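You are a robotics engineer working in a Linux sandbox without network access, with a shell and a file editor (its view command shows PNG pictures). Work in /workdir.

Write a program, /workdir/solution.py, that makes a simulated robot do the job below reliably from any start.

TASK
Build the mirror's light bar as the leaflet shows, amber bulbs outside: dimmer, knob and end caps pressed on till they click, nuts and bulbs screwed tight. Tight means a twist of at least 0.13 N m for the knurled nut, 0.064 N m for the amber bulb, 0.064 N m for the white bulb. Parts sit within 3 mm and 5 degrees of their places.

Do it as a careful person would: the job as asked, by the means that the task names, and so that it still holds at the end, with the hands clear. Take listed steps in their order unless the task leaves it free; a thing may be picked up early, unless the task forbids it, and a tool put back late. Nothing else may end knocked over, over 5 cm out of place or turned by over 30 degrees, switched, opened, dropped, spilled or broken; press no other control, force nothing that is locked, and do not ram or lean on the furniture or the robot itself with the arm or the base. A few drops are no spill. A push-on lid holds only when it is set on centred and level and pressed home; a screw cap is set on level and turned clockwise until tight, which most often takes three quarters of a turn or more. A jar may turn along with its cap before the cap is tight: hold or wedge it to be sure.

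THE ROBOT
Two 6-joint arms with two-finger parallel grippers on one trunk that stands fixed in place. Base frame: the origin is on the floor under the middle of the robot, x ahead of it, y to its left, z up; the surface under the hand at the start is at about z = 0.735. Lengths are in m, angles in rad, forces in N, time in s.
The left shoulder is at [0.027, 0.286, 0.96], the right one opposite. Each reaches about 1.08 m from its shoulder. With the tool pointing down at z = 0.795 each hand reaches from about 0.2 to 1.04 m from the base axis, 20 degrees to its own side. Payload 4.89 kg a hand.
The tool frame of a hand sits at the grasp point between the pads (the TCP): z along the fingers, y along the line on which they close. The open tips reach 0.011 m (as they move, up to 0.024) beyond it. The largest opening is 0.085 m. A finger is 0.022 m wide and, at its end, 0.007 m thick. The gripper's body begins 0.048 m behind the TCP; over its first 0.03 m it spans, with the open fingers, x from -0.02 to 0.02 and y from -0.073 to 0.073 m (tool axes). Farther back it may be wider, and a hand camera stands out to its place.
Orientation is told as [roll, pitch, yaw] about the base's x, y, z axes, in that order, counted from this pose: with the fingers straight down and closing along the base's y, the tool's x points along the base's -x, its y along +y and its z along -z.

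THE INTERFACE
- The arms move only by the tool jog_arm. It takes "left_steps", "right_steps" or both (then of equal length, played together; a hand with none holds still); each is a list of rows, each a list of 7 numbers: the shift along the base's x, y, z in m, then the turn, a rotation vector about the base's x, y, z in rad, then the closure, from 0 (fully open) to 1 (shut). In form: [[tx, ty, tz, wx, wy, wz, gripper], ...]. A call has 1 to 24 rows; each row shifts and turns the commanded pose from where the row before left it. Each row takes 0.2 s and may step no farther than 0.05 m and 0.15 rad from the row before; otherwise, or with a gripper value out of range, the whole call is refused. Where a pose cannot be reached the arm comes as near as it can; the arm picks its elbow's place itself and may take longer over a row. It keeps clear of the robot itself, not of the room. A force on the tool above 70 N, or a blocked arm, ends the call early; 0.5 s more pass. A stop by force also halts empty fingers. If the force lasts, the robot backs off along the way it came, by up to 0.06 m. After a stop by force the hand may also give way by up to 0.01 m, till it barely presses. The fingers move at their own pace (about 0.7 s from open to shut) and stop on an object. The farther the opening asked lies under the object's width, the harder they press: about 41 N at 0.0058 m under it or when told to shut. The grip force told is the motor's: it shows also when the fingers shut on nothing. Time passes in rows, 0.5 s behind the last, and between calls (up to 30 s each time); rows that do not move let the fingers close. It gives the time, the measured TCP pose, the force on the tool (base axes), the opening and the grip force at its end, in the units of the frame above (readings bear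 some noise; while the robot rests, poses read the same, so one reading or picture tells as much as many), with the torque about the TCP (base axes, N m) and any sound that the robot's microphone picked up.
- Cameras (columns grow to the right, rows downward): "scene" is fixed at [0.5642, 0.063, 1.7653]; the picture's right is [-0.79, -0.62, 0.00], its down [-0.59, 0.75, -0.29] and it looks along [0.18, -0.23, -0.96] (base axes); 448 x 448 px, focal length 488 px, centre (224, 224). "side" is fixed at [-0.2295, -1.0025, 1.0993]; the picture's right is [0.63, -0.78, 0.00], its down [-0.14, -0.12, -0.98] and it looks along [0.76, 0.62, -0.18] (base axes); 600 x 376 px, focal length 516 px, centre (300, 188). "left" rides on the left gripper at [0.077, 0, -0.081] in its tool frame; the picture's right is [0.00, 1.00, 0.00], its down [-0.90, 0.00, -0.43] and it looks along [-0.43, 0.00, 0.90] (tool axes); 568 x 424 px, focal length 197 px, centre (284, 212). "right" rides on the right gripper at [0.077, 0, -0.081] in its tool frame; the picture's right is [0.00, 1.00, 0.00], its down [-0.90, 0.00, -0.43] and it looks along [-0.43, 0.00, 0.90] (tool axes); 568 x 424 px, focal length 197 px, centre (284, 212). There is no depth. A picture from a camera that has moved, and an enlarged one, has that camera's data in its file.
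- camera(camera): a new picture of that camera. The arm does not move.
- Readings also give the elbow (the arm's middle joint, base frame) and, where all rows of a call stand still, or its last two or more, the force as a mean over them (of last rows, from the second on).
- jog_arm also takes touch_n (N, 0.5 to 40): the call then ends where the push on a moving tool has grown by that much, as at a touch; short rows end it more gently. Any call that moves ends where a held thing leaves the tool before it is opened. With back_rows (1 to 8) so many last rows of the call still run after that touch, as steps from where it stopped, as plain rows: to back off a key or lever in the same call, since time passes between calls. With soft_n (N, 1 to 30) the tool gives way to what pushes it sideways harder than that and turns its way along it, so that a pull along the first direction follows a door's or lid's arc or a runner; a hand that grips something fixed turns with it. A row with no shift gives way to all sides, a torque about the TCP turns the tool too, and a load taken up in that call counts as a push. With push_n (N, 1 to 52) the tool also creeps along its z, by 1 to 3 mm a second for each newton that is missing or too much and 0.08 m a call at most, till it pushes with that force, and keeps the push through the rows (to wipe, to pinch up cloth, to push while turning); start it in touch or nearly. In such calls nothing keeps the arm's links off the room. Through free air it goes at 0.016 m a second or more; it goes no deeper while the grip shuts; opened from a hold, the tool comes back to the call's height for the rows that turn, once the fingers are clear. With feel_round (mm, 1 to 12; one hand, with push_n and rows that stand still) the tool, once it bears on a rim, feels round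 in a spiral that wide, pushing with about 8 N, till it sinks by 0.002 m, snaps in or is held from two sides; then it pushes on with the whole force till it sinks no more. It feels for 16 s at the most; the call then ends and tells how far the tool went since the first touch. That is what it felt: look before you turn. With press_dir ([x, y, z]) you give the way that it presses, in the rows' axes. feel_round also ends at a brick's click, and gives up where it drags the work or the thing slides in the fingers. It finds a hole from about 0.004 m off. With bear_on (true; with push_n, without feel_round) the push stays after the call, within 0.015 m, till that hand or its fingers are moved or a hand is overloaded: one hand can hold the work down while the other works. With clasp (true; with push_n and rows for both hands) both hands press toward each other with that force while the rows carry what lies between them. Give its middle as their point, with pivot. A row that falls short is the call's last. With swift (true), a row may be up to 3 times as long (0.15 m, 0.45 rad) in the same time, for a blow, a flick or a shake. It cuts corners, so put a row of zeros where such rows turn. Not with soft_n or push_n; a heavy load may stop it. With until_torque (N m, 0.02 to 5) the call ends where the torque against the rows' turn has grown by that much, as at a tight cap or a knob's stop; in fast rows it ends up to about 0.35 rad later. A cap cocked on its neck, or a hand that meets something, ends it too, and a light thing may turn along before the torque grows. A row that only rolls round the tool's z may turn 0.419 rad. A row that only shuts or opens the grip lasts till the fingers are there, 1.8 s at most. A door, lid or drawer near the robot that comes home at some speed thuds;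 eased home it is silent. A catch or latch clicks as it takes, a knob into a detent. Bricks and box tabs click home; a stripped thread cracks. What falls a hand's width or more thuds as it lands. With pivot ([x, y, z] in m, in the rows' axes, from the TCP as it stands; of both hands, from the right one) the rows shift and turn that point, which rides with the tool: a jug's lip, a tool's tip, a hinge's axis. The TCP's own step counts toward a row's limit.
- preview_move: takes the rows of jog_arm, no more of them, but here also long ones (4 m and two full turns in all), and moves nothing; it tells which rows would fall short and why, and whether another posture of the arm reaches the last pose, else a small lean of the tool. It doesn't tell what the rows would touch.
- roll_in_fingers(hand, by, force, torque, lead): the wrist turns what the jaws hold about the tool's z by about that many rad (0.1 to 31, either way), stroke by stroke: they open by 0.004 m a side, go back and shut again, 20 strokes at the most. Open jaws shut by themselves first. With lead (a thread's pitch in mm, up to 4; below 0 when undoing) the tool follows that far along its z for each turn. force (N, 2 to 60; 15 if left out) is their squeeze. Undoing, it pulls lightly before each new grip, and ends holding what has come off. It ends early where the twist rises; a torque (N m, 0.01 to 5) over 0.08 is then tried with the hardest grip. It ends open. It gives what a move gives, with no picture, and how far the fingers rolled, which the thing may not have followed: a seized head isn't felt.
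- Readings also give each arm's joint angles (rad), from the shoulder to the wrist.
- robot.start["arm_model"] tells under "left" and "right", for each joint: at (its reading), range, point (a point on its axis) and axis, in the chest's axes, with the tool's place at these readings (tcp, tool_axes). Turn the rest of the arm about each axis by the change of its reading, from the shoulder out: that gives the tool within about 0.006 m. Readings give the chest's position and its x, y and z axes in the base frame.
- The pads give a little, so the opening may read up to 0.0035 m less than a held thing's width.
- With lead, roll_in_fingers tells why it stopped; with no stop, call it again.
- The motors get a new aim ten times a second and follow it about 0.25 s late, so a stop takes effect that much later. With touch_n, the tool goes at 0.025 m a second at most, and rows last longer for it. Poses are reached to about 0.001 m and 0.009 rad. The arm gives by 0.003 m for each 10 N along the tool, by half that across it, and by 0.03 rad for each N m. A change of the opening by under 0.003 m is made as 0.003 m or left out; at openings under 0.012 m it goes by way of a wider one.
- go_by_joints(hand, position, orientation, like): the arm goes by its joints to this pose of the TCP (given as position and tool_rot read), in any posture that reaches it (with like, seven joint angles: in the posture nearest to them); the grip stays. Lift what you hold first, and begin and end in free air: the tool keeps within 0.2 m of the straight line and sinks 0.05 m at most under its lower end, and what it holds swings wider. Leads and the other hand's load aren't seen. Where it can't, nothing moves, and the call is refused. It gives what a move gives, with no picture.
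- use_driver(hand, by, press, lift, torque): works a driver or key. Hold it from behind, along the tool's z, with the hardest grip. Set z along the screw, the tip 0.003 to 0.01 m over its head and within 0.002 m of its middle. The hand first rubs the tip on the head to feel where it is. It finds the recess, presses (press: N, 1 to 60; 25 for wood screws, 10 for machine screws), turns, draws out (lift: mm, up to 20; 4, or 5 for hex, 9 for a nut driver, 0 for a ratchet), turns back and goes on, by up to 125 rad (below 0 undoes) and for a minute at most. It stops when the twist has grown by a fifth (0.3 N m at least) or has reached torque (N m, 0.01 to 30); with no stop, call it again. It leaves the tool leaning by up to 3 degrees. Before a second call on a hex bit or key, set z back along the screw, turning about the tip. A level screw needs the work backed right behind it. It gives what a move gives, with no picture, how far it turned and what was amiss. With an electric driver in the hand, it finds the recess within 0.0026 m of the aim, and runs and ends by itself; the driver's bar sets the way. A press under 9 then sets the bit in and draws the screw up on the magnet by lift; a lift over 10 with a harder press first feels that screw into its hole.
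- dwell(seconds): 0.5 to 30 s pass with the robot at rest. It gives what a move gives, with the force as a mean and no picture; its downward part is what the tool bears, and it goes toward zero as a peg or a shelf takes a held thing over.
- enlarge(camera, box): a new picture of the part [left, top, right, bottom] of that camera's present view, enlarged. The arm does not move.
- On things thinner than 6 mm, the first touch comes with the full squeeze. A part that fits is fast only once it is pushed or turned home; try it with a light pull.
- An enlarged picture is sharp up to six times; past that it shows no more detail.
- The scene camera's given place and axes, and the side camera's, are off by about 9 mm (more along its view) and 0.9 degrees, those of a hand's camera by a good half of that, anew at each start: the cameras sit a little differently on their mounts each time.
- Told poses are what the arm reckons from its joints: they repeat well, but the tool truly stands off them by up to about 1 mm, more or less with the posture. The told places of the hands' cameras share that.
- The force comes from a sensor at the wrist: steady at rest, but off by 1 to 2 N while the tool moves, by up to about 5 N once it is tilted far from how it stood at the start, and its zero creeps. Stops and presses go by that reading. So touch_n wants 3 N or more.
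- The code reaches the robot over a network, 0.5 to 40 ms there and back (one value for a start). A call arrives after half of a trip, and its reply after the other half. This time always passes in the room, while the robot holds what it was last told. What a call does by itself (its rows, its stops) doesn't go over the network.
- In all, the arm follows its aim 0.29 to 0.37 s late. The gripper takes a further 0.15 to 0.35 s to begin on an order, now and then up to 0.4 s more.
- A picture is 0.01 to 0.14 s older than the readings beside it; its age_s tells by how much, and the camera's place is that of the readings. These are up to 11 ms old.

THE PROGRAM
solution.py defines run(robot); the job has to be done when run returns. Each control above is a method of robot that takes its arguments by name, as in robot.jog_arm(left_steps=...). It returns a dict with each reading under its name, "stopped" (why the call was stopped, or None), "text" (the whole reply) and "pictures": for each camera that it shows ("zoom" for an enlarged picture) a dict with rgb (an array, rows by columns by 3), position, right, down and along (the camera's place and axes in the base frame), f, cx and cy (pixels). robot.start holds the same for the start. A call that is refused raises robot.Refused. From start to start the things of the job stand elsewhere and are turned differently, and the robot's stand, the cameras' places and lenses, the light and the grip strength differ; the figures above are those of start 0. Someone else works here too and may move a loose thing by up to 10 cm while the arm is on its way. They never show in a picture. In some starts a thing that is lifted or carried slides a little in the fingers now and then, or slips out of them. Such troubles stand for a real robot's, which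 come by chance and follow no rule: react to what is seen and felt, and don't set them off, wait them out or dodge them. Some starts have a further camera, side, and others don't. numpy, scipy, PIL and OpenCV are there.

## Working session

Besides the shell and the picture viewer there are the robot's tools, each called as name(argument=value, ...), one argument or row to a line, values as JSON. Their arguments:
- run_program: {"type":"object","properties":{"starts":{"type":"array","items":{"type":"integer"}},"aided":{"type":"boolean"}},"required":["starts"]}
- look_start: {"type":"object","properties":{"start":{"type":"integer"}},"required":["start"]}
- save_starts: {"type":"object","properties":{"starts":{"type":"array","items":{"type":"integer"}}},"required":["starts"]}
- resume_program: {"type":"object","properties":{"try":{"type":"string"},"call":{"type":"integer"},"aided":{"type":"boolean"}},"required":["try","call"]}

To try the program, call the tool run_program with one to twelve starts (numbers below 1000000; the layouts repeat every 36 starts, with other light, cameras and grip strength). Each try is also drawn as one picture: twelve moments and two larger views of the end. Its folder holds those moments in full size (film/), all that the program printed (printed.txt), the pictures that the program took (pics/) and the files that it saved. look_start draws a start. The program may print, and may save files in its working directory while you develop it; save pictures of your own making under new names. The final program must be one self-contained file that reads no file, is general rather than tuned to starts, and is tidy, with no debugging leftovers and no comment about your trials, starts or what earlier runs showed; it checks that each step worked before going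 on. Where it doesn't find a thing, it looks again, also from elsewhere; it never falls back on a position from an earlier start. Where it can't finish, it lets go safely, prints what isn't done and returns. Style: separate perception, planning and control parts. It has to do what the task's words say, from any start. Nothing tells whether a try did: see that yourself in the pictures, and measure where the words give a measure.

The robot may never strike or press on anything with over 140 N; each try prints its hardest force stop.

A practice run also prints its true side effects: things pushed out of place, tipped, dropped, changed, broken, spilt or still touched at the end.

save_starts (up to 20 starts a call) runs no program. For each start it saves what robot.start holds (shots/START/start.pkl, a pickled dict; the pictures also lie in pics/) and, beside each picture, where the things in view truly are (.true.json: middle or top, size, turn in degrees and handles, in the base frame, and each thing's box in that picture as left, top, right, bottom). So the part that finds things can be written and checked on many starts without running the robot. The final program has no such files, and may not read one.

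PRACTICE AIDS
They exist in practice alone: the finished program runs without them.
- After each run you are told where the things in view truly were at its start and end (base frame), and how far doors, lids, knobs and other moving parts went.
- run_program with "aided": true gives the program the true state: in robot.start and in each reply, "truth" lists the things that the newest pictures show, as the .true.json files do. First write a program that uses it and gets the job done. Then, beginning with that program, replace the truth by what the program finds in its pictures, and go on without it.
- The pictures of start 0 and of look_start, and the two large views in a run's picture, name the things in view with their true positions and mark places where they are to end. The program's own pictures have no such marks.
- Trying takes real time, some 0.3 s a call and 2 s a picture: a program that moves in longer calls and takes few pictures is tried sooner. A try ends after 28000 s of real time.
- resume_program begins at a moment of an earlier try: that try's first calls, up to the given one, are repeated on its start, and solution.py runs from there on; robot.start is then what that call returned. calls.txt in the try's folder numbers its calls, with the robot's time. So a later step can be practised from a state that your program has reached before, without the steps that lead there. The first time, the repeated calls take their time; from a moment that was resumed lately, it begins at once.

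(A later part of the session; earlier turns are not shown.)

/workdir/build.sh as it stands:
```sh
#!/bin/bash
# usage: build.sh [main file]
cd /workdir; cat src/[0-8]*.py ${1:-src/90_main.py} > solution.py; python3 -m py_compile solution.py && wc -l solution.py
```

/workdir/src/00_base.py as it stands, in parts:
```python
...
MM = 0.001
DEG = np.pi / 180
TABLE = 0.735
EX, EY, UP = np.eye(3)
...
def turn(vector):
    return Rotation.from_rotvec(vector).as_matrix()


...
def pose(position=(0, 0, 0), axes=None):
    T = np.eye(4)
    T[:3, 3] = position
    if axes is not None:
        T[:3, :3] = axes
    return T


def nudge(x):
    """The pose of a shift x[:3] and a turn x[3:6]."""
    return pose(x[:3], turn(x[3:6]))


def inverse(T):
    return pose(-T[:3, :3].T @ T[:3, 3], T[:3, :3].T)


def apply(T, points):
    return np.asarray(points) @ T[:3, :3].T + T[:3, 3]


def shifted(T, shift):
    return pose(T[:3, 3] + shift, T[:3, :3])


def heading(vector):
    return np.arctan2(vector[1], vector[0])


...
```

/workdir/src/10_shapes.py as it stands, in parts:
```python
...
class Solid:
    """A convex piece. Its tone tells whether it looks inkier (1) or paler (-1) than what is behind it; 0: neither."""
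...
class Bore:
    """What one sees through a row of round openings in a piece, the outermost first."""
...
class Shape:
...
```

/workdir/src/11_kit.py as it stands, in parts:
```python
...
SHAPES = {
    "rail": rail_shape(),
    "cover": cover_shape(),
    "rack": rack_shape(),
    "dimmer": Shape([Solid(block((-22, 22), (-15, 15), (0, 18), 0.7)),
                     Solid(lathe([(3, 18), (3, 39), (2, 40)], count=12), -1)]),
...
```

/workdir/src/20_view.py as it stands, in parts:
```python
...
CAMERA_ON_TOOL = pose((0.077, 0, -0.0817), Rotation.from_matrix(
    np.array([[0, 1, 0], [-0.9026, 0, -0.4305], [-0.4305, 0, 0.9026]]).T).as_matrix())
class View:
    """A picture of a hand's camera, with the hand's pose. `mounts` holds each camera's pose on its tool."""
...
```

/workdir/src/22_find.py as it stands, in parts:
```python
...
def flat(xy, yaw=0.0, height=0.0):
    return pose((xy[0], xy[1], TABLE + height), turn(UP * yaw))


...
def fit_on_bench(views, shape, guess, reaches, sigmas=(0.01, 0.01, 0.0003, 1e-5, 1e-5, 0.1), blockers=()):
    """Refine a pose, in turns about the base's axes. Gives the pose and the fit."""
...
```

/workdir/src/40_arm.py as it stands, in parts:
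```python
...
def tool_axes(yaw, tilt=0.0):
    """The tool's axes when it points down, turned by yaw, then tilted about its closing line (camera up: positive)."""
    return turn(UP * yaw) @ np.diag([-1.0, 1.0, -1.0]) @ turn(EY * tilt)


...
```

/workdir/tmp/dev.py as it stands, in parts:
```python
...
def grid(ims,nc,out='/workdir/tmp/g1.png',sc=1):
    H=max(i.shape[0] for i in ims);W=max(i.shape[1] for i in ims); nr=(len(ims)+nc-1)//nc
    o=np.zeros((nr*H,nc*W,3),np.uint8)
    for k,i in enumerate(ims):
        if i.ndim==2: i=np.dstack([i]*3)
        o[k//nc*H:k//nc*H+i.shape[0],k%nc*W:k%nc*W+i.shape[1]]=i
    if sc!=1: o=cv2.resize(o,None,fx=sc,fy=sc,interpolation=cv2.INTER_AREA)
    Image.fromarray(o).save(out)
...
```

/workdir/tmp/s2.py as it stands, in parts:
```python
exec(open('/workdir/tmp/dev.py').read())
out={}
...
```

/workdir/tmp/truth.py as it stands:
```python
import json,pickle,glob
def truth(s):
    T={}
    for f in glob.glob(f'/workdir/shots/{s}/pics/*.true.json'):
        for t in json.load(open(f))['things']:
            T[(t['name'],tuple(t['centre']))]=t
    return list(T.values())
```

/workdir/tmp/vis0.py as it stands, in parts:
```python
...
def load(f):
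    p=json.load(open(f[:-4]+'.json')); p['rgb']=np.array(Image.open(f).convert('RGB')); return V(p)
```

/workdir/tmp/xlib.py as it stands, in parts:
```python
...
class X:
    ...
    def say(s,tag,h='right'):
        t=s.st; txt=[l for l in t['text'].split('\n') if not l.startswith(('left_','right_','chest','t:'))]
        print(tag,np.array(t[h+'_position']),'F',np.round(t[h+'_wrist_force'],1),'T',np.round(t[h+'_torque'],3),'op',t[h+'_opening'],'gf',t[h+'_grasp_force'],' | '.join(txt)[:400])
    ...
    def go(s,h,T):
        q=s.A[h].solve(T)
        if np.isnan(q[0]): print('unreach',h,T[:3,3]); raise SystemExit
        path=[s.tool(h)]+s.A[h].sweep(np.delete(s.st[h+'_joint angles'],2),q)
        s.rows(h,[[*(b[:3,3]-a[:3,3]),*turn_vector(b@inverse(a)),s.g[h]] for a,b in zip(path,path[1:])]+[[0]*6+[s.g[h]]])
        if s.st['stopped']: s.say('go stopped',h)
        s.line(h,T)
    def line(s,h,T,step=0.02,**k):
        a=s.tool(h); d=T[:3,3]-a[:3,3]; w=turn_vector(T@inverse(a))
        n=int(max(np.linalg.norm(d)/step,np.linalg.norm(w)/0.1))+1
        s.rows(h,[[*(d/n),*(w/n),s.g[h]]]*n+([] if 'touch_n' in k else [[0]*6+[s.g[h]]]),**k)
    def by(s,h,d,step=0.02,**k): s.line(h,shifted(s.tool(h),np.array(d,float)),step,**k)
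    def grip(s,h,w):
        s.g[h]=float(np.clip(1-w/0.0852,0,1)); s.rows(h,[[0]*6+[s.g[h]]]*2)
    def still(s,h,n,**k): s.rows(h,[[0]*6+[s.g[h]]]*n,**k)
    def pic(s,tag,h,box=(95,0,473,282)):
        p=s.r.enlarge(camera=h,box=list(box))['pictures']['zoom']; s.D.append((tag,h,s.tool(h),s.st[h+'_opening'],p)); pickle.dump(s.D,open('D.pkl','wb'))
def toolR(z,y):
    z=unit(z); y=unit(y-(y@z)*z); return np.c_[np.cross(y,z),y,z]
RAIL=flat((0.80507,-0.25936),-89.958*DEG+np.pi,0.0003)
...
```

run_program(
  starts=[0],
  aided=true,
)

```text
start 0: the program ran to its end; ended at 84 s after 56 calls; force stops 0; side effects: none; picture: runs/010_start0/film.png
truly, at the start (base frame, m): lamp rail middle [0.805, -0.26, 0.77], turned -90.0 degrees; steel cover middle [0.92, -0.298, 0.748], turned -92.0 degrees; brass rosette middle [0.637, -0.137, 0.74], turned 7.0 degrees; lamp sleeve middle [0.703, -0.561, 0.746], turned 63.0 degrees; brass rosette middle [0.721, -0.115, 0.74], turned 136.0 degrees; lamp sleeve middle [0.765, -0.55, 0.746], turned -93.0 degrees; brass rosette middle [0.618, -0.379, 0.74], turned -166.0 degrees; lamp sleeve middle [0.898, -0.526, 0.746], turned -148.0 degrees; brass rosette middle [0.7, -0.306, 0.74], turned 88.0 degrees; lamp sleeve middle [0.971, -0.539, 0.746], turned 34.0 degrees; dimmer module middle [0.653, -0.228, 0.75], turned 168.0 degrees; knurled nut middle [0.732, -0.502, 0.743], turned 33.0 degrees; end cap middle [0.656, -0.049, 0.743], turned 87.0 degrees; knurled nut middle [0.666, -0.484, 0.743], turned 22.0 degrees; end cap middle [0.61, -0.458, 0.743], turned -178.0 degrees; dimmer knob middle [0.698, -0.427, 0.743], turned 48.0 degrees
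truly, at the end (base frame, m): lamp rail middle [0.806, -0.26, 0.77], turned -90.0 degrees; steel cover middle [0.92, -0.298, 0.748], turned -92.0 degrees; brass rosette middle [0.637, -0.137, 0.74], turned 7.0 degrees; lamp sleeve middle [0.703, -0.561, 0.746], turned 63.0 degrees; brass rosette middle [0.721, -0.115, 0.74], turned 136.0 degrees; lamp sleeve middle [0.765, -0.55, 0.746], turned -93.0 degrees; brass rosette middle [0.618, -0.379, 0.74], turned -166.0 degrees; lamp sleeve middle [0.898, -0.526, 0.746], turned -148.0 degrees; brass rosette middle [0.7, -0.306, 0.74], turned 88.0 degrees; lamp sleeve middle [0.971, -0.539, 0.746], turned 34.0 degrees; dimmer module middle [0.806, -0.26, 0.77], turned -90.0 degrees; knurled nut middle [0.732, -0.502, 0.743], turned 33.0 degrees; end cap middle [0.656, -0.049, 0.743], turned 87.0 degrees; knurled nut middle [0.666, -0.484, 0.743], turned 22.0 degrees; end cap middle [0.61, -0.458, 0.743], turned -178.0 degrees; dimmer knob middle [0.698, -0.427, 0.743], turned 48.0 degrees
 -0.21  0.25] op 0.044 gf 40.2 right joints allow a turn about the tool's z of: [0.698, -5.236]
up [ 0.6529 -0.2305  0.8603] F [-2.1  0.6 -2.2] T [-0.22 -0.19  0.25] op 0.044 gf 40.5 right joints allow a turn about the tool's z of: [0.698, -5.236]
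T [ 0.6579 -0.2297  0.7524]
set [ 0.658  -0.2294  0.7574] F [-0.2 -1.6  2.7] T [-0.11  0.03 -0.01] op 0.044 gf 40.3 right joints allow a turn about the tool's z of: [1.396, -4.538] | stopped in row 5 (right hand): the force on the tool changed by as much as was asked; the commanded pose now lies on the row's line, as far along as the tool got
open [ 0.658  -0.2294  0.7574] F [-0.9 -1.7  2.7] T [-0.15  0.02 -0.07] op 0.0576 gf 0.0 right joints allow a turn about the tool's z of: [1.396, -4.538]
down [ 0.6599 -0.2197  0.7616] F [0.1 0.  0.3] T [-0.01  0.01  0.01] op 0.0496 gf 0.1 right joints allow a turn about the tool's z of: [2.618, -3.316]
grip [ 0.6599 -0.2197  0.7617] F [0.1 0.  0.5] T [-0.02  0.02  0.01] op 0.0299 gf 40.0 right joints allow a turn about the tool's z of: [2.618, -3.316]
near [ 0.8051 -0.2594  0.7921] F [-0.1 -0.1 -0.5] T [-0.01 -0.02  0.01] op 0.0299 gf 40.1 right joints allow a turn about the tool's z of: [4.538, -1.396]
touch [ 0.8055 -0.2597  0.7828] F [ 0.  -0.4  1. ] T [ 0.02 -0.04  0.02] op 0.0299 gf 39.9 right joints allow a turn about the tool's z of: [4.538, -1.396] | stopped in row 13 (right hand): the force on the tool changed by as much as was asked; the commanded pose now lies on the row's line, as far along as the tool got
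T [ 0.8051 -0.2594  0.7773]
push 6 [ 0.8057 -0.2597  0.7826] F [-1.4 -0.5  5.6] T [ 0.01 -0.04  0.01] op 0.0299 gf 39.9 right joints allow a turn about the tool's z of: [4.538, -1.396]
push 10 [ 0.8057 -0.2597  0.7821] F [-2.8 -0.7  9.4] T [0.01 0.03 0.01] op 0.0299 gf 39.6 right joints allow a turn about the tool's z of: [4.538, -1.396]
push 15 [ 0.8059 -0.2596  0.7802] F [-4.3 -0.9 14.4] T [0.01 0.09 0.02] op 0.0299 gf 39.7 right joints allow a turn about the tool's z of: [4.538, -1.396]
push 20 [ 0.8059 -0.2598  0.7764] F [-6.3 -1.4 20.7] T [0.09 0.18 0.01] op 0.0299 gf 40.1 right joints allow a turn about the tool's z of: [4.538, -1.396] | heard: snap
push 25 [ 0.8059 -0.2598  0.7764] F [-5.5  0.  25.9] T [0.05 0.26 0.01] op 0.0299 gf 39.9 right joints allow a turn about the tool's z of: [4.538, -1.396]
push 30 [ 0.806  -0.2598  0.7764] F [-6.6  0.  29.7] T [0.01 0.31 0.02] op 0.0299 gf 40.2 right joints allow a turn about the tool's z of: [4.538, -1.396]
```

```bash
cd /workdir && head -c 3500 runs/010_start0/printed.txt; cat > tmp/showD.py <<'EOF'
import sys
exec(open('/workdir/tmp/dev.py').read())
D=pickle.load(open(sys.argv[1]+'/D.pkl','rb'))
idx=eval(sys.argv[2]) if len(sys.argv)>2 else range(len(D))
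ims=[]
for i in idx:
    im=np.ascontiguousarray(D[i][-1]['rgb'][::-1,::-1]); cv2.putText(im,f'{i} {D[i][0]}',(5,20),0,0.7,(255,255,0),2); ims.append(im)
grid(ims,3 if len(ims)<10 else 4,sc=1 if len(ims)<7 else 0.75)
EOF
python3 tmp/showD.py runs/010_start0
```

```text
hover [ 0.6499 -0.23    0.8999] F [ 0.1 -0.5  0.3] T [ 0.06 -0.01  0.02] op 0.0852 gf 0.0 right joints allow a turn about the tool's z of: [2.967, -3.142]
[0.6505, -0.2306, 0.8999] [0.0, 0.0, 0.002]
[0.6505, -0.2306, 0.8999] [0.0, 0.0, 0.002]
[0.6505, -0.2306, 0.8999] [0.0, 0.0, 0.002]
[0.6505, -0.2306, 0.8999] [0.0, 0.0, 0.002]
[0.6516, -0.23, 0.8999] [0.0, 0.0, 0.01]
[0.6515, -0.23, 0.8999] [0.0, 0.0, 0.01]
[0.6515, -0.23, 0.8999] [0.0, 0.0, 0.01]
[0.6515, -0.23, 0.8999] [0.0, 0.0, 0.01]
t: 14.6
left_position: [0.4206, 0.5203, 1.0802]
left_tool_rot: [0.0, 0.0, 0.0]
left_wrist_force: [0.3, -0.3, 0.0]
left_mean force: [0.32, -0.33, 0.08]
left_torque: [0.04, 0.03, 0.0]
left_opening: 0.0852
left_grasp_force: 0.2
left_joint angles: [-0.639, -0.337, 0.0, 2.007, 1.67, 1.571, -0.637]
left_elbow: [-0.0489, 0.3311, 1.3611]
right_position: [0.6515, -0.23, 0.8999]
right_tool_rot: [0.0, 0.0, 0.01]
right_wrist_force: [-0.1, -0.1, -0.2]
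right_mean force: [-0.18, -0.21, -0.11]
right_torque: [0.01, -0.02, 0.03]
right_opening: 0.0852
right_grasp_force: 0.1
right_joint angles: [0.094, 0.419, 0.0, 1.705, 2.124, 1.571, 0.084]
right_elbow: [0.2323, -0.3971, 1.3481]
right joints allow a turn about the tool's z of: [2.967, -3.142]
chest position: [-0.0001, 0.0001, 0.9601]
chest axes: [[1.0, 0.0, 0.0], [0.0, 1.0, 0.0], [0.0, 0.0, 1.0]]
dict_keys(['stopped', 'text', 't', 'left_position', 'left_tool_rot', 'left_wrist_force', 'left_mean force', 'left_torque', 'left_opening', 'left_grasp_force', 'left_joint angles', 'left_elbow', 'right_position', 'right_tool_rot', 'right_wrist_force', 'right_mean force', 'right_torque', 'right_opening', 'right_grasp_force', 'right_joint angles', 'right_elbow', "right joints allow a turn about the tool's z of", 'chest position', 'chest axes', 'truth', 'pictures'])
G [ 0.6525 -0.2306  0.76  ]
down [ 0.6522 -0.2308  0.7594] F [-2.4  0.3 -1.1] T [-0.14 -0.23  0.31] op 0.0624 gf 0.0 right joints allow a turn about the tool's z of: [0.698, -5.236]
down [ 0.6531 -0.2302  0.7604] F [-2.   0.  -0.9] T [-0.1  -0.2   0.24] op 0.0624 gf 0.0 right joints allow a turn about the tool's z of: [0.698, -5.236]
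grip [ 0.6533 -0.2306  0.7605] F [-2.1 -0.2 -1.2] T [-0.13 -0.21  0.25] op 0.044 gf 40.2 right joints allow a turn about the tool's z of: [0.698, -5.236]
up [ 0.6529 -0.2305  0.8603] F [-2.1  0.6 -2.2] T [-0.22 -0.19  0.25] op 0.044 gf 40.5 right joints allow a turn about the tool's z of: [0.698, -5.236]
T [ 0.6579 -0.2297  0.7524]
set [ 0.658  -0.2294  0.7574] F [-0.2 -1.6  2.7] T [-0.11  0.03 -0.01] op 0.044 gf 40.3 right joints allow a turn about the tool's z of: [1.396, -4.538] | stopped in row 5 (right hand): the force on the tool changed by as much as was asked; the commanded pose now lies on the row's line, as far along as the tool got
open [ 0.658  -0.2294  0.7574] F [-0.9 -1.7  2.7] T [-0.15  0.02 -0.07] op 0.0576 gf 0.0 right joints allow a turn about the tool's z of: [1.396, -4.538]
down [ 0.6599 -0.2197  0.7616] F [0.1 0.  0.3] T [-0.01  0.01  0.01] op 0.0496 gf 0.1 right joints allow a turn about the tool's z of: [2.618, -3.316]
grip [ 0.6599 -0.2197  0.7617] F [0.1 0.  0.5] T [-0.02  0.02  0.01] op 0.0299 gf 40.0 right joints allow a turn about the tool's z of: [2.618, -3.316]
near [ 0.8051 -0.2594  0.7921] F [-0.1 -0.1 -0.5] T [-0.01 -0.02  0.01] op 0.0299 gf 40.1 right joints allow a turn about the tool's z of: [4.538, -1.396]
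touch [ 0.8055 -0.2597  0.7828] F [ 0.  -0.4  1. ] T [ 0.02 -0.04  0.02] op 0.0299 gf 39.9 right jo
```

View /workdir/tmp/g1.png

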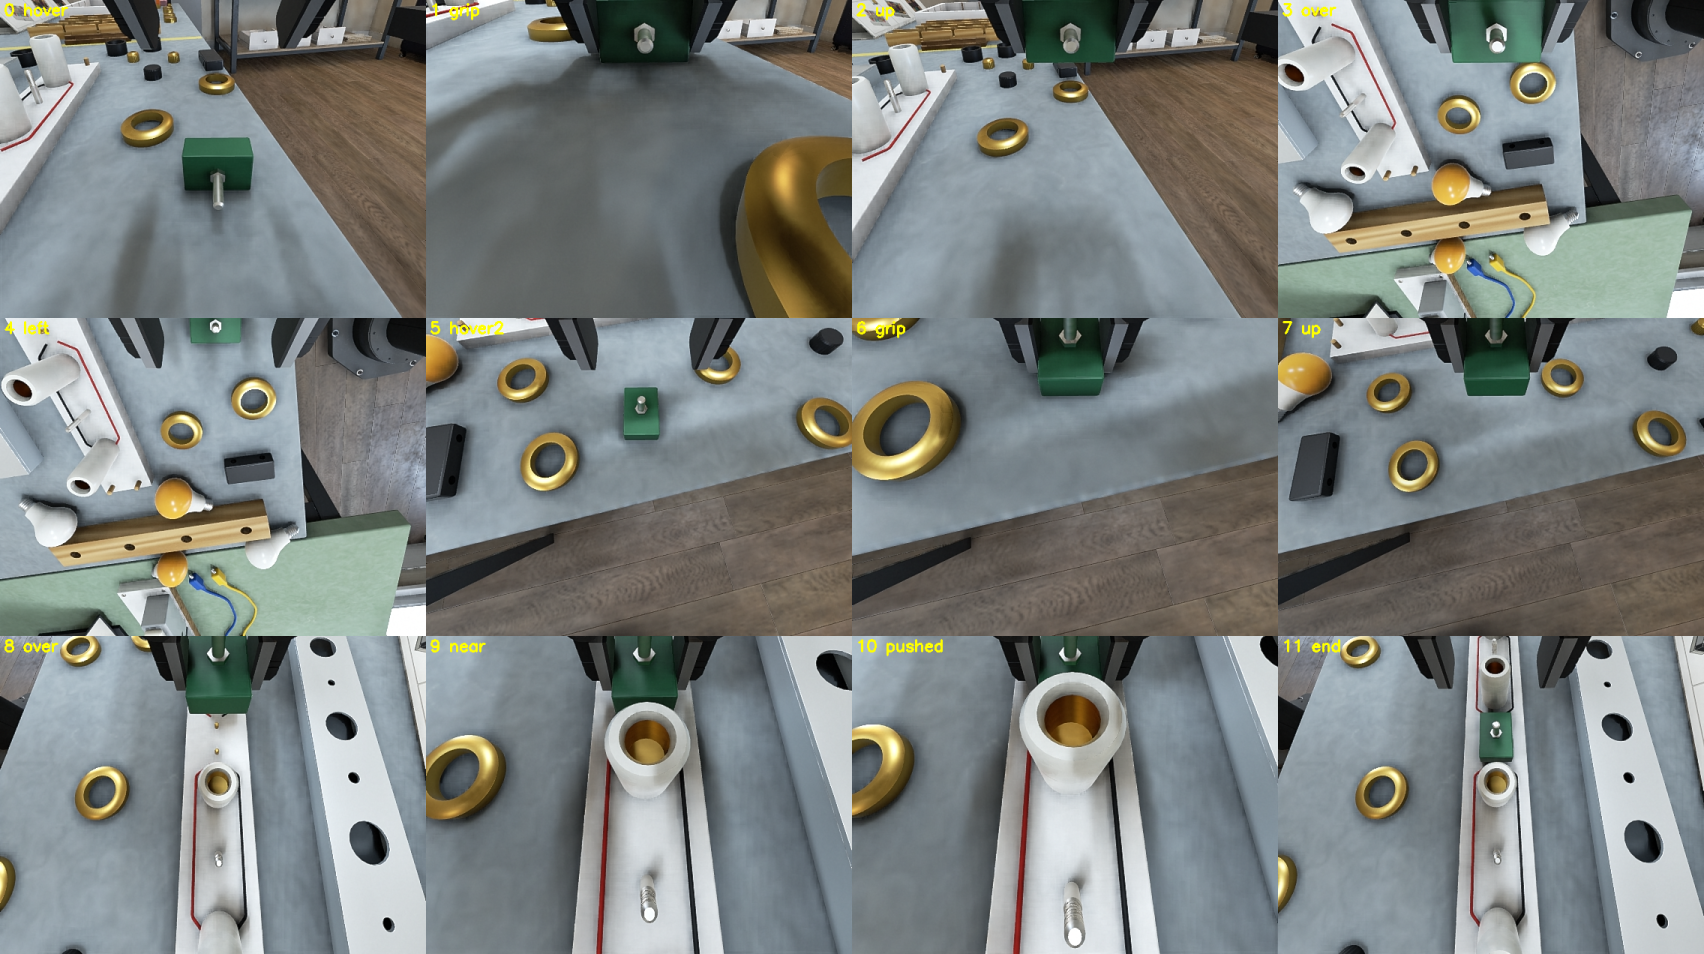

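```bash
cd /workdir && cat >> tmp/xlib.py <<'EOF'
M0={'right':CAMERA_ON_TOOL@nudge(np.array([2.1,3.6,7.3,4.7,4.3,3.9])*1e-3)}
def refit(x,h,guess,tag='rail'):
    x.still(h,2); x.pic(tag,h); d=x.D[-1]; v=View(d[4],h,d[2],d[3],M0)
    sh=SHAPES['rail']; only=Shape([Solid(s.points,0) for s in sh.solids[1:5]],[]); only.bores=[Bore(only.solids[i],b.rims) for i,b in enumerate(sh.bores)]
    P,fit=fit_on_bench([v],only,guess,(4,2,1.2,1),(0.003,0.003,0.0003,1e-5,1e-5,0.02))
    print('rail',P[:3,3],round(heading(P[:,0])/DEG,2),round(fit.support,2),fit.count); return P
def pick(x,h,xy,z,yaw,w,pre=0.016):
    G=pose((xy[0],xy[1],z),tool_axes(yaw)); x.grip(h,min(w+pre,0.0852)); x.go(h,shifted(G,UP*0.09)); x.still(h,2); x.pic('hover',h)
    x.line(h,G); x.grip(h,w-0.008); x.say('grip'); x.pic('grip',h); x.by(h,(0,0,0.9-z)); return G
EOF
sed -i 's/if not l.startswith((.left_.,.right_.,.chest.,.t:.))/if not l.startswith(("left_","right_","chest","t:","right joints","left joints"))/' tmp/xlib.py
cat > tmp/m2.py <<'EOF'
def run(robot):
    x=X(robot); h='right'
    x.grip(h,0.0852)
    x.go(h,pose((0.80,-0.24,0.95),tool_axes(1.57)))
    R=refit(x,h,RAIL)
    # cover
    C=flat((0.92022,-0.29782),-91.9*DEG+np.pi)
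    yaw=heading(C[:,0])
    G=pick(x,h,C[:2,3],TABLE+0.026,yaw,0.058,0.02); x.still(h,3); x.say('lifted'); x.pic('lifted',h)
    T=R@pose((0,0,0.015+0.026),turn(UP*0)@tool_axes(0))
    x.go(h,shifted(T,UP*0.11)); x.still(h,2); x.pic('over',h)
    x.line(h,shifted(T,UP*0.045)); x.pic('near',h)
    x.line(h,shifted(T,-UP*0.003),step=0.004,touch_n=5); x.say('touch'); print('T',T[:3,3]); x.pic('down',h)
    x.grip(h,0.075); x.by(h,(0,0,0.13)); x.grip(h,0.0852); R=refit(x,h,R)
    # nuts
    for xy,sx in (((0.732,-0.502),-95),((0.666,-0.484),95)):
        G=pick(x,h,xy,TABLE+0.026,yaw,0.019)
        T=R@pose((sx*MM,0,0.041+0.026),tool_axes(0))
        x.go(h,shifted(T,UP*0.06)); x.still(h,2); x.pic('over',h)
        x.line(h,shifted(T,UP*0.02)); x.line(h,shifted(T,-UP*0.002),step=0.001,touch_n=4); x.say('touch'); print('T',T[:3,3]); x.pic('touch',h)
        x.still(h,6,push_n=6); x.say('push')
        for i in range(3):
            x.st=robot.roll_in_fingers(hand=h,by=12,force=20,torque=0.2,lead=0.8); x.say('roll'); x.pic('rolled',h)
            if 'twist' in x.st['text'] or 'torque' in (x.st['stopped'] or ''): break
        x.grip(h,0.035); x.by(h,(0,0,0.13)); x.grip(h,0.0852);R=refit(x,h,R)
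        break
EOF
cat tmp/xlib.py tmp/m2.py > tmp/mm.py; ./build.sh tmp/mm.py
```

```text
702 solution.py
```

resume_program(
  try="010_start0",
  call=55,
  aided=true,
)

```text
start 0: the program ran to its end; ended at 296 s after 57 calls; force stops 0; side effects: none; picture: runs/011_start0/film.png
truly, at the start (base frame, m): lamp rail middle [0.805, -0.26, 0.77], turned -90.0 degrees; steel cover middle [0.92, -0.298, 0.748], turned -92.0 degrees; brass rosette middle [0.637, -0.137, 0.74], turned 7.0 degrees; lamp sleeve middle [0.703, -0.561, 0.746], turned 63.0 degrees; brass rosette middle [0.721, -0.115, 0.74], turned 136.0 degrees; lamp sleeve middle [0.765, -0.55, 0.746], turned -93.0 degrees; brass rosette middle [0.618, -0.379, 0.74], turned -166.0 degrees; lamp sleeve middle [0.898, -0.526, 0.746], turned -148.0 degrees; brass rosette middle [0.7, -0.306, 0.74], turned 88.0 degrees; lamp sleeve middle [0.971, -0.539, 0.746], turned 34.0 degrees; dimmer module middle [0.653, -0.228, 0.75], turned 168.0 degrees; knurled nut middle [0.732, -0.502, 0.743], turned 33.0 degrees; end cap middle [0.656, -0.049, 0.743], turned 87.0 degrees; knurled nut middle [0.666, -0.484, 0.743], turned 22.0 degrees; end cap middle [0.61, -0.458, 0.743], turned -178.0 degrees; dimmer knob middle [0.698, -0.427, 0.743], turned 48.0 degrees
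truly, at the end (base frame, m): lamp rail middle [0.807, -0.258, 0.77], turned -90.0 degrees; steel cover middle [0.807, -0.257, 0.763], turned -89.0 degrees; brass rosette middle [0.637, -0.137, 0.74], turned 7.0 degrees; lamp sleeve middle [0.703, -0.561, 0.746], turned 63.0 degrees; brass rosette middle [0.721, -0.115, 0.74], turned 136.0 degrees; lamp sleeve middle [0.765, -0.55, 0.746], turned -93.0 degrees; brass rosette middle [0.618, -0.379, 0.74], turned -166.0 degrees; lamp sleeve middle [0.898, -0.526, 0.746], turned -148.0 degrees; brass rosette middle [0.7, -0.306, 0.74], turned 88.0 degrees; lamp sleeve middle [0.971, -0.539, 0.746], turned 34.0 degrees; dimmer module middle [0.807, -0.258, 0.77], turned -90.0 degrees; knurled nut middle [0.807, -0.353, 0.785], turned 121.0 degrees; end cap middle [0.656, -0.049, 0.743], turned 87.0 degrees; knurled nut middle [0.666, -0.484, 0.743], turned 22.0 degrees; end cap middle [0.61, -0.458, 0.743], turned -178.0 degrees; dimmer knob middle [0.698, -0.427, 0.743], turned 48.0 degrees
rail [ 0.8055 -0.2589  0.7353] 90.17 0.77 50
grip [ 0.9201 -0.2978  0.7613] F [0.3 0.3 0.7] T [-0.3   0.03  0.08] op 0.058 gf 40.2 
lifted [ 0.9202 -0.2979  0.9003] F [ 0.1  0.3 -2. ] T [-0.03  0.02  0.01] op 0.058 gf 40.6 
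touch [ 0.8059 -0.2587  0.7764] F [-0.7 -0.3  1.2] T [-0.02 -0.05  0.03] op 0.058 gf 40.4 stopped in row 12 (right hand): the force on the tool changed by as much as was asked; the commanded pose now lies on the row's line, as far along as the tool got
T [ 0.8055 -0.2589  0.7763]
rail [ 0.8061 -0.259   0.7352] 90.09 0.82 51
grip [ 0.7324 -0.5024  0.7616] F [-0.1  0.   0.3] T [ 0.01 -0.02  0.03] op 0.0189 gf 40.5 
touch [ 0.8058 -0.3542  0.8071] F [-1.4 -0.1 -0.9] T [-0.04  0.02  0.04] op 0.0184 gf 41.0 stopped in row 17 (right hand): the force on the tool changed by as much as was asked; the commanded pose now lies on the row's line, as far along as the tool got
T [ 0.8062 -0.354   0.8022]
push [ 0.8064 -0.3541  0.8071] F [-2.3 -0.1  5.5] T [0.   0.17 0.05] op 0.0184 gf 41.1 
roll [ 0.8064 -0.354   0.8055] F [0.2 0.2 0. ] T [-0.05  0.03  0.03] op 0.0275 gf 0.1 fingers rolled: 12.008 | strokes: 5
roll [ 0.8058 -0.3527  0.8044] F [ 0.   0.  -0.6] T [-0.01  0.    0.02] op 0.0275 gf 0.1 fingers rolled: 12.008 | strokes: 6
roll [ 0.8063 -0.3529  0.8035] F [0.2 0.  0. ] T [-0.01  0.04  0.02] op 0.0275 gf 0.0 fingers rolled: 12.008 | strokes: 6
rail [ 0.8065 -0.2573  0.7352] 90.23 0.96 53
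```

```bash
cd /workdir && python3 tmp/showD.py runs/011_start0; tail -8 runs/011_start0/calls.txt
```

```text
105 236.7 s enlarge
106 288.9 s roll_in_fingers
107 288.9 s enlarge
108 290.4 s jog_arm
109 292.7 s jog_arm
110 294.6 s jog_arm
111 295.7 s jog_arm
112 295.7 s enlarge
```

View /workdir/tmp/g1.png

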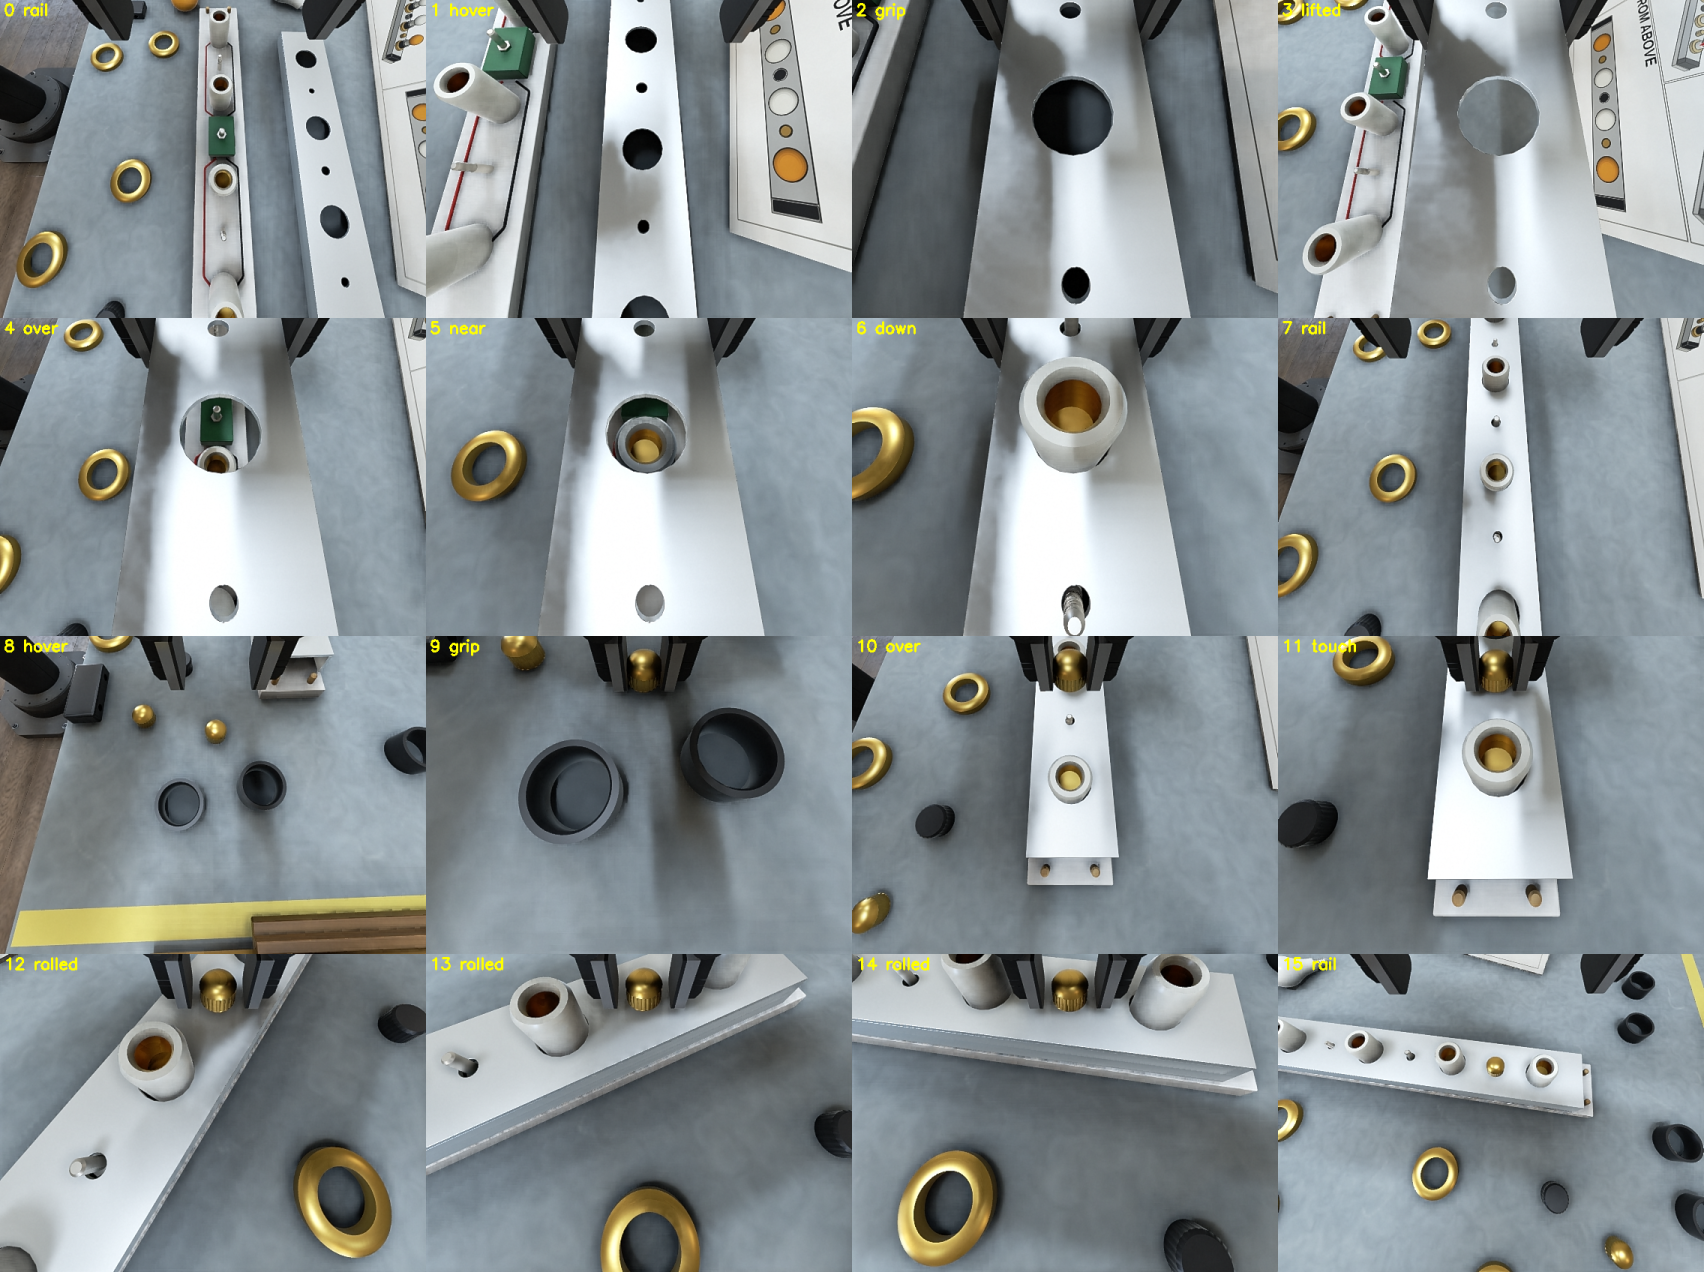

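```bash
cd /workdir && cat > tmp/m3.py <<'EOF'
def run(robot):
    x=X(robot); h='right'
    for i in range(3):
        x.st=robot.roll_in_fingers(hand=h,by=12,force=20,torque=0.2,lead=0.8); x.say('roll'); print({k:v for k,v in x.st.items() if not k.startswith(('left','right','chest','truth','text'))})
        if x.st['fingers rolled']<11.9: break
    x.grip(h,0.035); x.by(h,(0,0,0.13)); x.grip(h,0.0852);R=refit(x,h,flat((0.8065,-0.2573),90.2*DEG))
    yaw=heading(R[:,0])
    G=pick(x,h,(0.666,-0.484),TABLE+0.026,yaw,0.019)
    T=R@pose((95*MM,0,0.041+0.026),tool_axes(0))
    x.go(h,shifted(T,UP*0.06))
    x.line(h,shifted(T,UP*0.02)); x.line(h,shifted(T,-UP*0.002),step=0.001,touch_n=4); x.say('touch'); print('T',T[:3,3])
    for i in range(3):
        x.st=robot.roll_in_fingers(hand=h,by=31,force=15,torque=0.2,lead=0.8); x.say('roll')
        if x.st['fingers rolled']<30.9: break
    x.grip(h,0.035); x.by(h,(0,0,0.13)); x.grip(h,0.0852);R=refit(x,h,R)
    # knob
    G=pick(x,h,(0.698,-0.427),TABLE+0.026,yaw,0.024)
    T=R@pose((0,0,0.041+0.026),tool_axes(0))
    x.go(h,shifted(T,UP*0.06)); x.still(h,2); x.pic('over',h)
    x.line(h,shifted(T,UP*0.02)); x.line(h,shifted(T,-UP*0.002),step=0.001,touch_n=4); x.say('touch'); print('T',T[:3,3])
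    for f in (6,10,15,20,25):
        x.still(h,8,push_n=f); x.say(f'push {f}')
    x.pic('pushed',h)
    x.grip(h,0.04); x.by(h,(0,0,0.13)); x.grip(h,0.0852);R=refit(x,h,R)
    x.go(h,pose((0.56,-0.33,0.83),tool_axes(0,0.0))); x.still(h,2); x.pic('side',h,(170,40,398,210))
    x.go(h,pose((0.72,-0.26,0.86),tool_axes(0,-0.4))); x.still(h,2); x.pic('side',h);x.pic('side',h,(220,60,348,156))
EOF
cat tmp/xlib.py tmp/m3.py > tmp/mm.py; ./build.sh tmp/mm.py
```

```text
702 solution.py
```

resume_program(
  try="011_start0",
  call=106,
  aided=true,
)

```text
start 0: the program ran to its end; ended at 464 s after 61 calls; force stops 0; side effects: none; picture: runs/012_start0/film.png
truly, at the start (base frame, m): lamp rail middle [0.805, -0.26, 0.77], turned -90.0 degrees; steel cover middle [0.92, -0.298, 0.748], turned -92.0 degrees; brass rosette middle [0.637, -0.137, 0.74], turned 7.0 degrees; lamp sleeve middle [0.703, -0.561, 0.746], turned 63.0 degrees; brass rosette middle [0.721, -0.115, 0.74], turned 136.0 degrees; lamp sleeve middle [0.765, -0.55, 0.746], turned -93.0 degrees; brass rosette middle [0.618, -0.379, 0.74], turned -166.0 degrees; lamp sleeve middle [0.898, -0.526, 0.746], turned -148.0 degrees; brass rosette middle [0.7, -0.306, 0.74], turned 88.0 degrees; lamp sleeve middle [0.971, -0.539, 0.746], turned 34.0 degrees; dimmer module middle [0.653, -0.228, 0.75], turned 168.0 degrees; knurled nut middle [0.732, -0.502, 0.743], turned 33.0 degrees; end cap middle [0.656, -0.049, 0.743], turned 87.0 degrees; knurled nut middle [0.666, -0.484, 0.743], turned 22.0 degrees; end cap middle [0.61, -0.458, 0.743], turned -178.0 degrees; dimmer knob middle [0.698, -0.427, 0.743], turned 48.0 degrees
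truly, at the end (base frame, m): lamp rail middle [0.806, -0.256, 0.77], turned -90.0 degrees; steel cover middle [0.806, -0.256, 0.763], turned -89.0 degrees; brass rosette middle [0.637, -0.137, 0.74], turned 7.0 degrees; lamp sleeve middle [0.703, -0.561, 0.746], turned 63.0 degrees; brass rosette middle [0.721, -0.115, 0.74], turned 136.0 degrees; lamp sleeve middle [0.765, -0.55, 0.746], turned -93.0 degrees; brass rosette middle [0.618, -0.379, 0.74], turned -166.0 degrees; lamp sleeve middle [0.898, -0.526, 0.746], turned -148.0 degrees; brass rosette middle [0.7, -0.306, 0.74], turned 88.0 degrees; lamp sleeve middle [0.971, -0.539, 0.746], turned 34.0 degrees; dimmer module middle [0.806, -0.256, 0.77], turned -90.0 degrees; knurled nut middle [0.806, -0.351, 0.784], turned 10.0 degrees; end cap middle [0.656, -0.049, 0.743], turned 87.0 degrees; knurled nut middle [0.805, -0.161, 0.787], turned -27.0 degrees; end cap middle [0.61, -0.458, 0.743], turned -178.0 degrees; dimmer knob middle [0.806, -0.256, 0.787], turned 46.0 degrees
roll [ 0.8065 -0.3527  0.8036] F [ 0.4  0.7 -0.4] T [-0.12  0.04  0.02] op 0.0269 gf 0.0 fingers rolled: 1.937 | strokes: 3 | stopped: the twist at the wrist rose to the torque asked for
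{'stopped': 'the twist at the wrist rose to the torque asked for', 't': 306.1, 'fingers rolled': 1.937, 'strokes': 3, 'pictures': {}}
rail [ 0.8063 -0.2577  0.735 ] 90.3 0.9 61
grip [ 0.6667 -0.4844  0.7613] F [0.4 0.5 0.2] T [-0.1   0.02  0.02] op 0.0177 gf 40.4 
touch [ 0.8054 -0.1625  0.8071] F [-0.4 -0.1 -0.1] T [-0.03 -0.03  0.01] op 0.0177 gf 41.0 stopped in row 17 (right hand): the force on the tool changed by as much as was asked; the commanded pose now lies on the row's line, as far along as the tool got
T [ 0.8058 -0.1627  0.802 ]
roll [ 0.8046 -0.1623  0.8054] F [-0.2  0.2 -0.6] T [-0.04 -0.02  0.  ] op 0.0275 gf 0.1 fingers rolled: 19.722 | strokes: 7
rail [ 0.8056 -0.2569  0.735 ] 90.49 0.87 33
grip [ 0.6976 -0.4275  0.7607] F [0.5 0.  0. ] T [-0.01  0.04  0.02] op 0.0231 gf 40.4 
touch [ 0.8063 -0.2571  0.8139] F [ 0.4 -0.1  0.7] T [-0.09  0.01  0.01] op 0.0231 gf 39.9 stopped in row 13 (right hand): the force on the tool changed by as much as was asked; the commanded pose now lies on the row's line, as far along as the tool got
T [ 0.8056 -0.2569  0.802 ]
push 6 [ 0.8063 -0.2571  0.8138] F [ 0.3 -1.5  6. ] T [-0.21  0.01  0.01] op 0.0231 gf 40.8 
push 10 [ 0.8063 -0.2571  0.8137] F [-0.5 -2.   9.5] T [-0.16  0.05  0.02] op 0.0231 gf 39.8 
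push 15 [ 0.8063 -0.2571  0.8136] F [-2.5 -2.2 15.2] T [-0.18  0.07  0.02] op 0.0231 gf 39.9 
push 20 [ 0.806  -0.2568  0.8043] F [ 0.1 -0.8  3.7] T [-0.04 -0.06  0.04] op 0.0231 gf 40.5 heard: snap
push 25 [ 0.8063 -0.257   0.8032] F [-6.2 -1.8 24.8] T [-0.03  0.16  0.07] op 0.0231 gf 40.5 
rail [ 0.8056 -0.2558  0.735 ] 90.47 0.79 56
```

```bash
cd /workdir && python3 tmp/showD.py runs/012_start0 "[-9,-7,-6,-5,-3,-1]"; tail -3 runs/012_start0/calls.txt; grep roll runs/012_start0/calls.txt
```

```text
165 464.3 s jog_arm
166 464.4 s enlarge
167 464.4 s enlarge
102 183.8 s roll_in_fingers
104 236.7 s roll_in_fingers
106 288.9 s roll_in_fingers
107 306.1 s roll_in_fingers
126 402.8 s roll_in_fingers
```

View /workdir/tmp/g1.png

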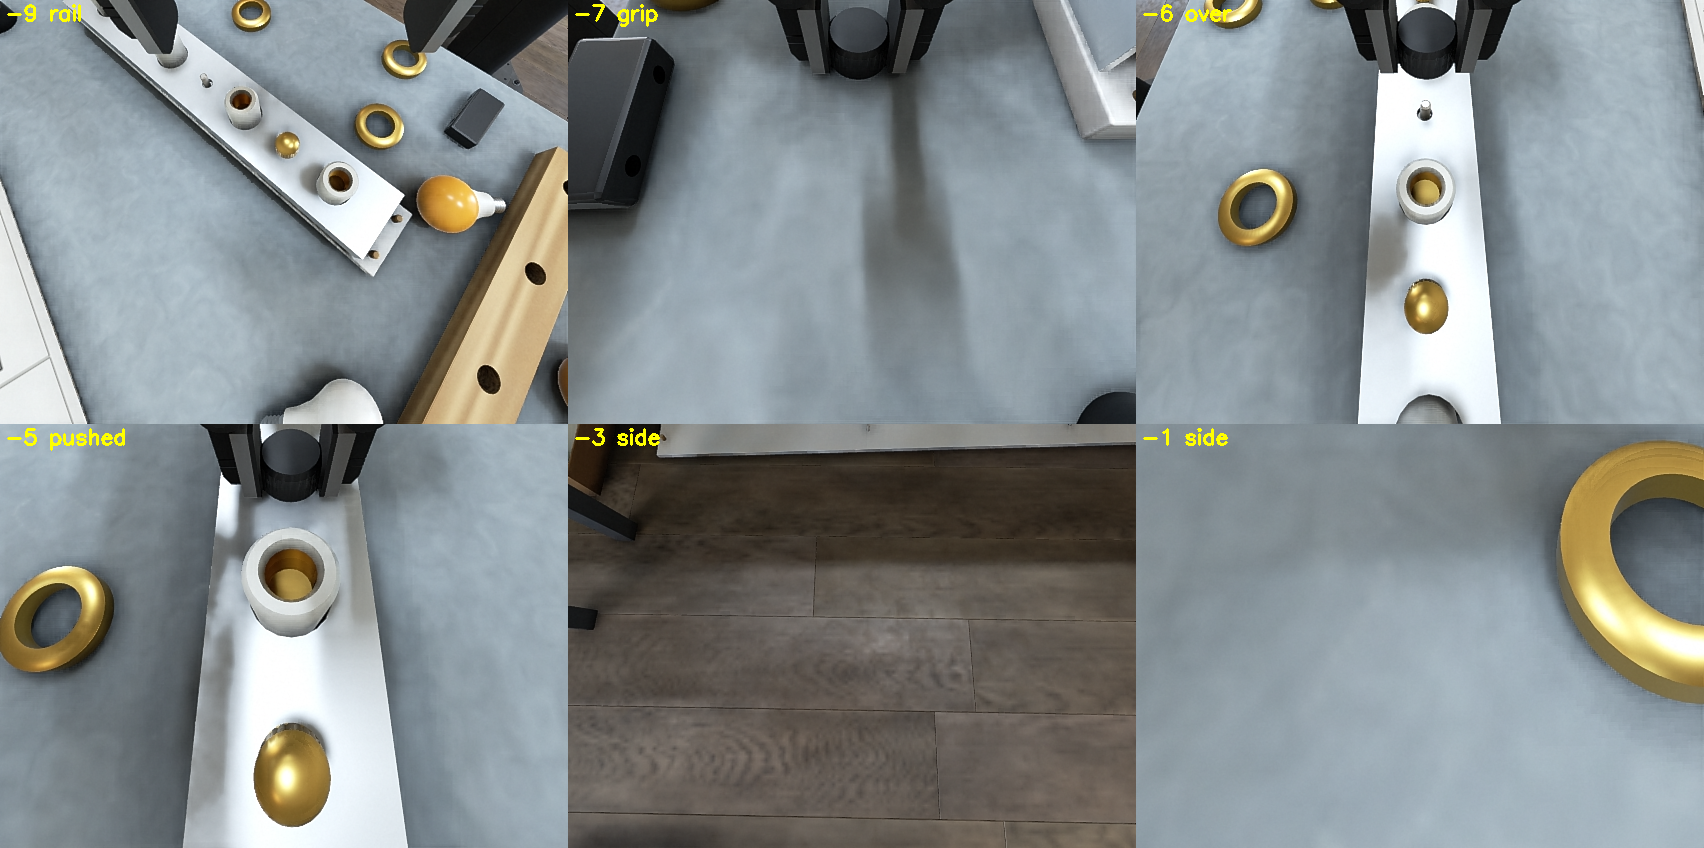

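```bash
cd /workdir && cat > tmp/m4.py <<'EOF'
def run(robot):
    x=X(robot); h='right'
    R=flat((0.8056,-0.2558),90.47*DEG); yaw=heading(R[:,0])
    x.by(h,(0,0,0.08))
    # finish nut 2
    x.grip(h,0.03); T=R@pose((95*MM,0,0.041+0.029),tool_axes(0)); x.go(h,shifted(T,UP*0.09)); x.line(h,T)
    for i in range(3):
        x.st=robot.roll_in_fingers(hand=h,by=31,force=15,torque=0.2,lead=0.8); x.say('roll')
        if x.st['stopped']: break
    x.grip(h,0.035); x.by(h,(0,0,0.13)); x.grip(h,0.0852);R=refit(x,h,R)
    # cap
    x.go(h,pose((0.64,-0.458,0.88),tool_axes(0))); x.still(h,2); x.pic('cap',h); d=x.D[-1]; v=View(d[4],h,d[2],d[3],M0)
    s=-EX; l=np.cross(UP,s); C=pose((0.61,-0.458,TABLE+0.0085),np.c_[l,np.cross(s,l),s])@pose((0,0,-0.014))
    C,fit=fit_on_bench([v],SHAPES['cap'],C,(4,2,1,1)); print(C,fit.support)
    s=C[:3,2]; l=C[:3,0]; a=37*DEG
    z=-np.cos(a)*UP-np.sin(a)*s; Rt=toolR(z,l)
    if Rt[2,0]>0: Rt=toolR(z,-l)
    mid=apply(C,[0,0,0.016]); G=pose(mid-z*(0.0245-0.0085)/np.cos(a),Rt); print('G',G[:3,3])
    x.grip(h,0.076); x.go(h,shifted(G,UP*0.09)); x.line(h,G); x.say('down'); x.grip(h,0.05); x.say('grip'); x.pic('grip',h)
    x.by(h,(0,0,0.14))
    Q=pose((0.68,-0.42,TABLE),np.c_[l,np.cross(UP,l),UP]); Q=flat((0.9,-0.33),0)
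    T=Q@inverse(C)@G
    if T[1,2]<0: T=Q@pose((0,0,0),turn(UP*np.pi))@inverse(C)@G
    print(T)
    x.go(h,shifted(T,UP*0.14)); x.line(h,shifted(T,UP*0.01)); x.line(h,shifted(T,-UP*0.004),step=0.002,touch_n=4); x.say('set')
    x.grip(h,0.075); x.by(h,(0,0,0.13)); x.grip(h,0.0852)
    x.go(h,pose((0.9,-0.33,0.87),tool_axes(np.pi/2))); x.still(h,2); x.pic('cap',h); d=x.D[-1]; v=View(d[4],h,d[2],d[3],M0)
    C,fit=fit_on_bench([v],SHAPES['cap'],Q,(6,4,2,1,1)); print(C,fit.support)
    G=pick(x,h,C[:2,3],TABLE+0.031,heading(C[:,0])+np.pi/2,0.058)
    T=R@pose((-197.5*MM,0,0.015+0.031),tool_axes(0))
    x.go(h,shifted(T,UP*0.07)); x.still(h,2); x.pic('over',h)
    x.line(h,shifted(T,UP*0.035)); x.line(h,shifted(T,-UP*0.002),step=0.001,touch_n=4); x.say('touch'); print('T',T[:3,3])
    for f in (6,10,15,20,25,30):
        x.still(h,8,push_n=f); x.say(f'push {f}')
    x.pic('pushed',h)
    x.grip(h,0.072); x.by(h,(0,0,0.13)); x.grip(h,0.0852);R=refit(x,h,R)
    for xy,w,z0,zt in (((0.7,-0.306),0.046,0.041,0.0235),((0.703,-0.561),0.035,0.051,0.028)):
        G=pick(x,h,xy,TABLE+zt,yaw,w)
        T=R@pose((-47.5*MM,0,z0+zt),tool_axes(0))
        x.go(h,shifted(T,UP*0.07)); x.still(h,2); x.pic('over',h)
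        x.line(h,shifted(T,UP*0.035)); x.line(h,shifted(T,-UP*0.003),step=0.003,touch_n=4); x.say('touch'); print('T',T[:3,3]); x.pic('touch',h)
        x.still(h,8,push_n=6); x.say('push')
        x.grip(h,w+0.012); x.by(h,(0,0,0.13)); x.grip(h,0.0852);R=refit(x,h,R)
    for p,yw in (((0.75,-0.02,0.9),0),((0.75,-0.02,0.9),1.57),((0.75,0.1,0.92),1.57)):
        x.go(h,pose(p,tool_axes(yw))); x.still(h,2); x.pic('bulbs',h)
EOF
cat tmp/xlib.py tmp/m4.py > tmp/mm.py; ./build.sh tmp/mm.py
```

```text
721 solution.py
```

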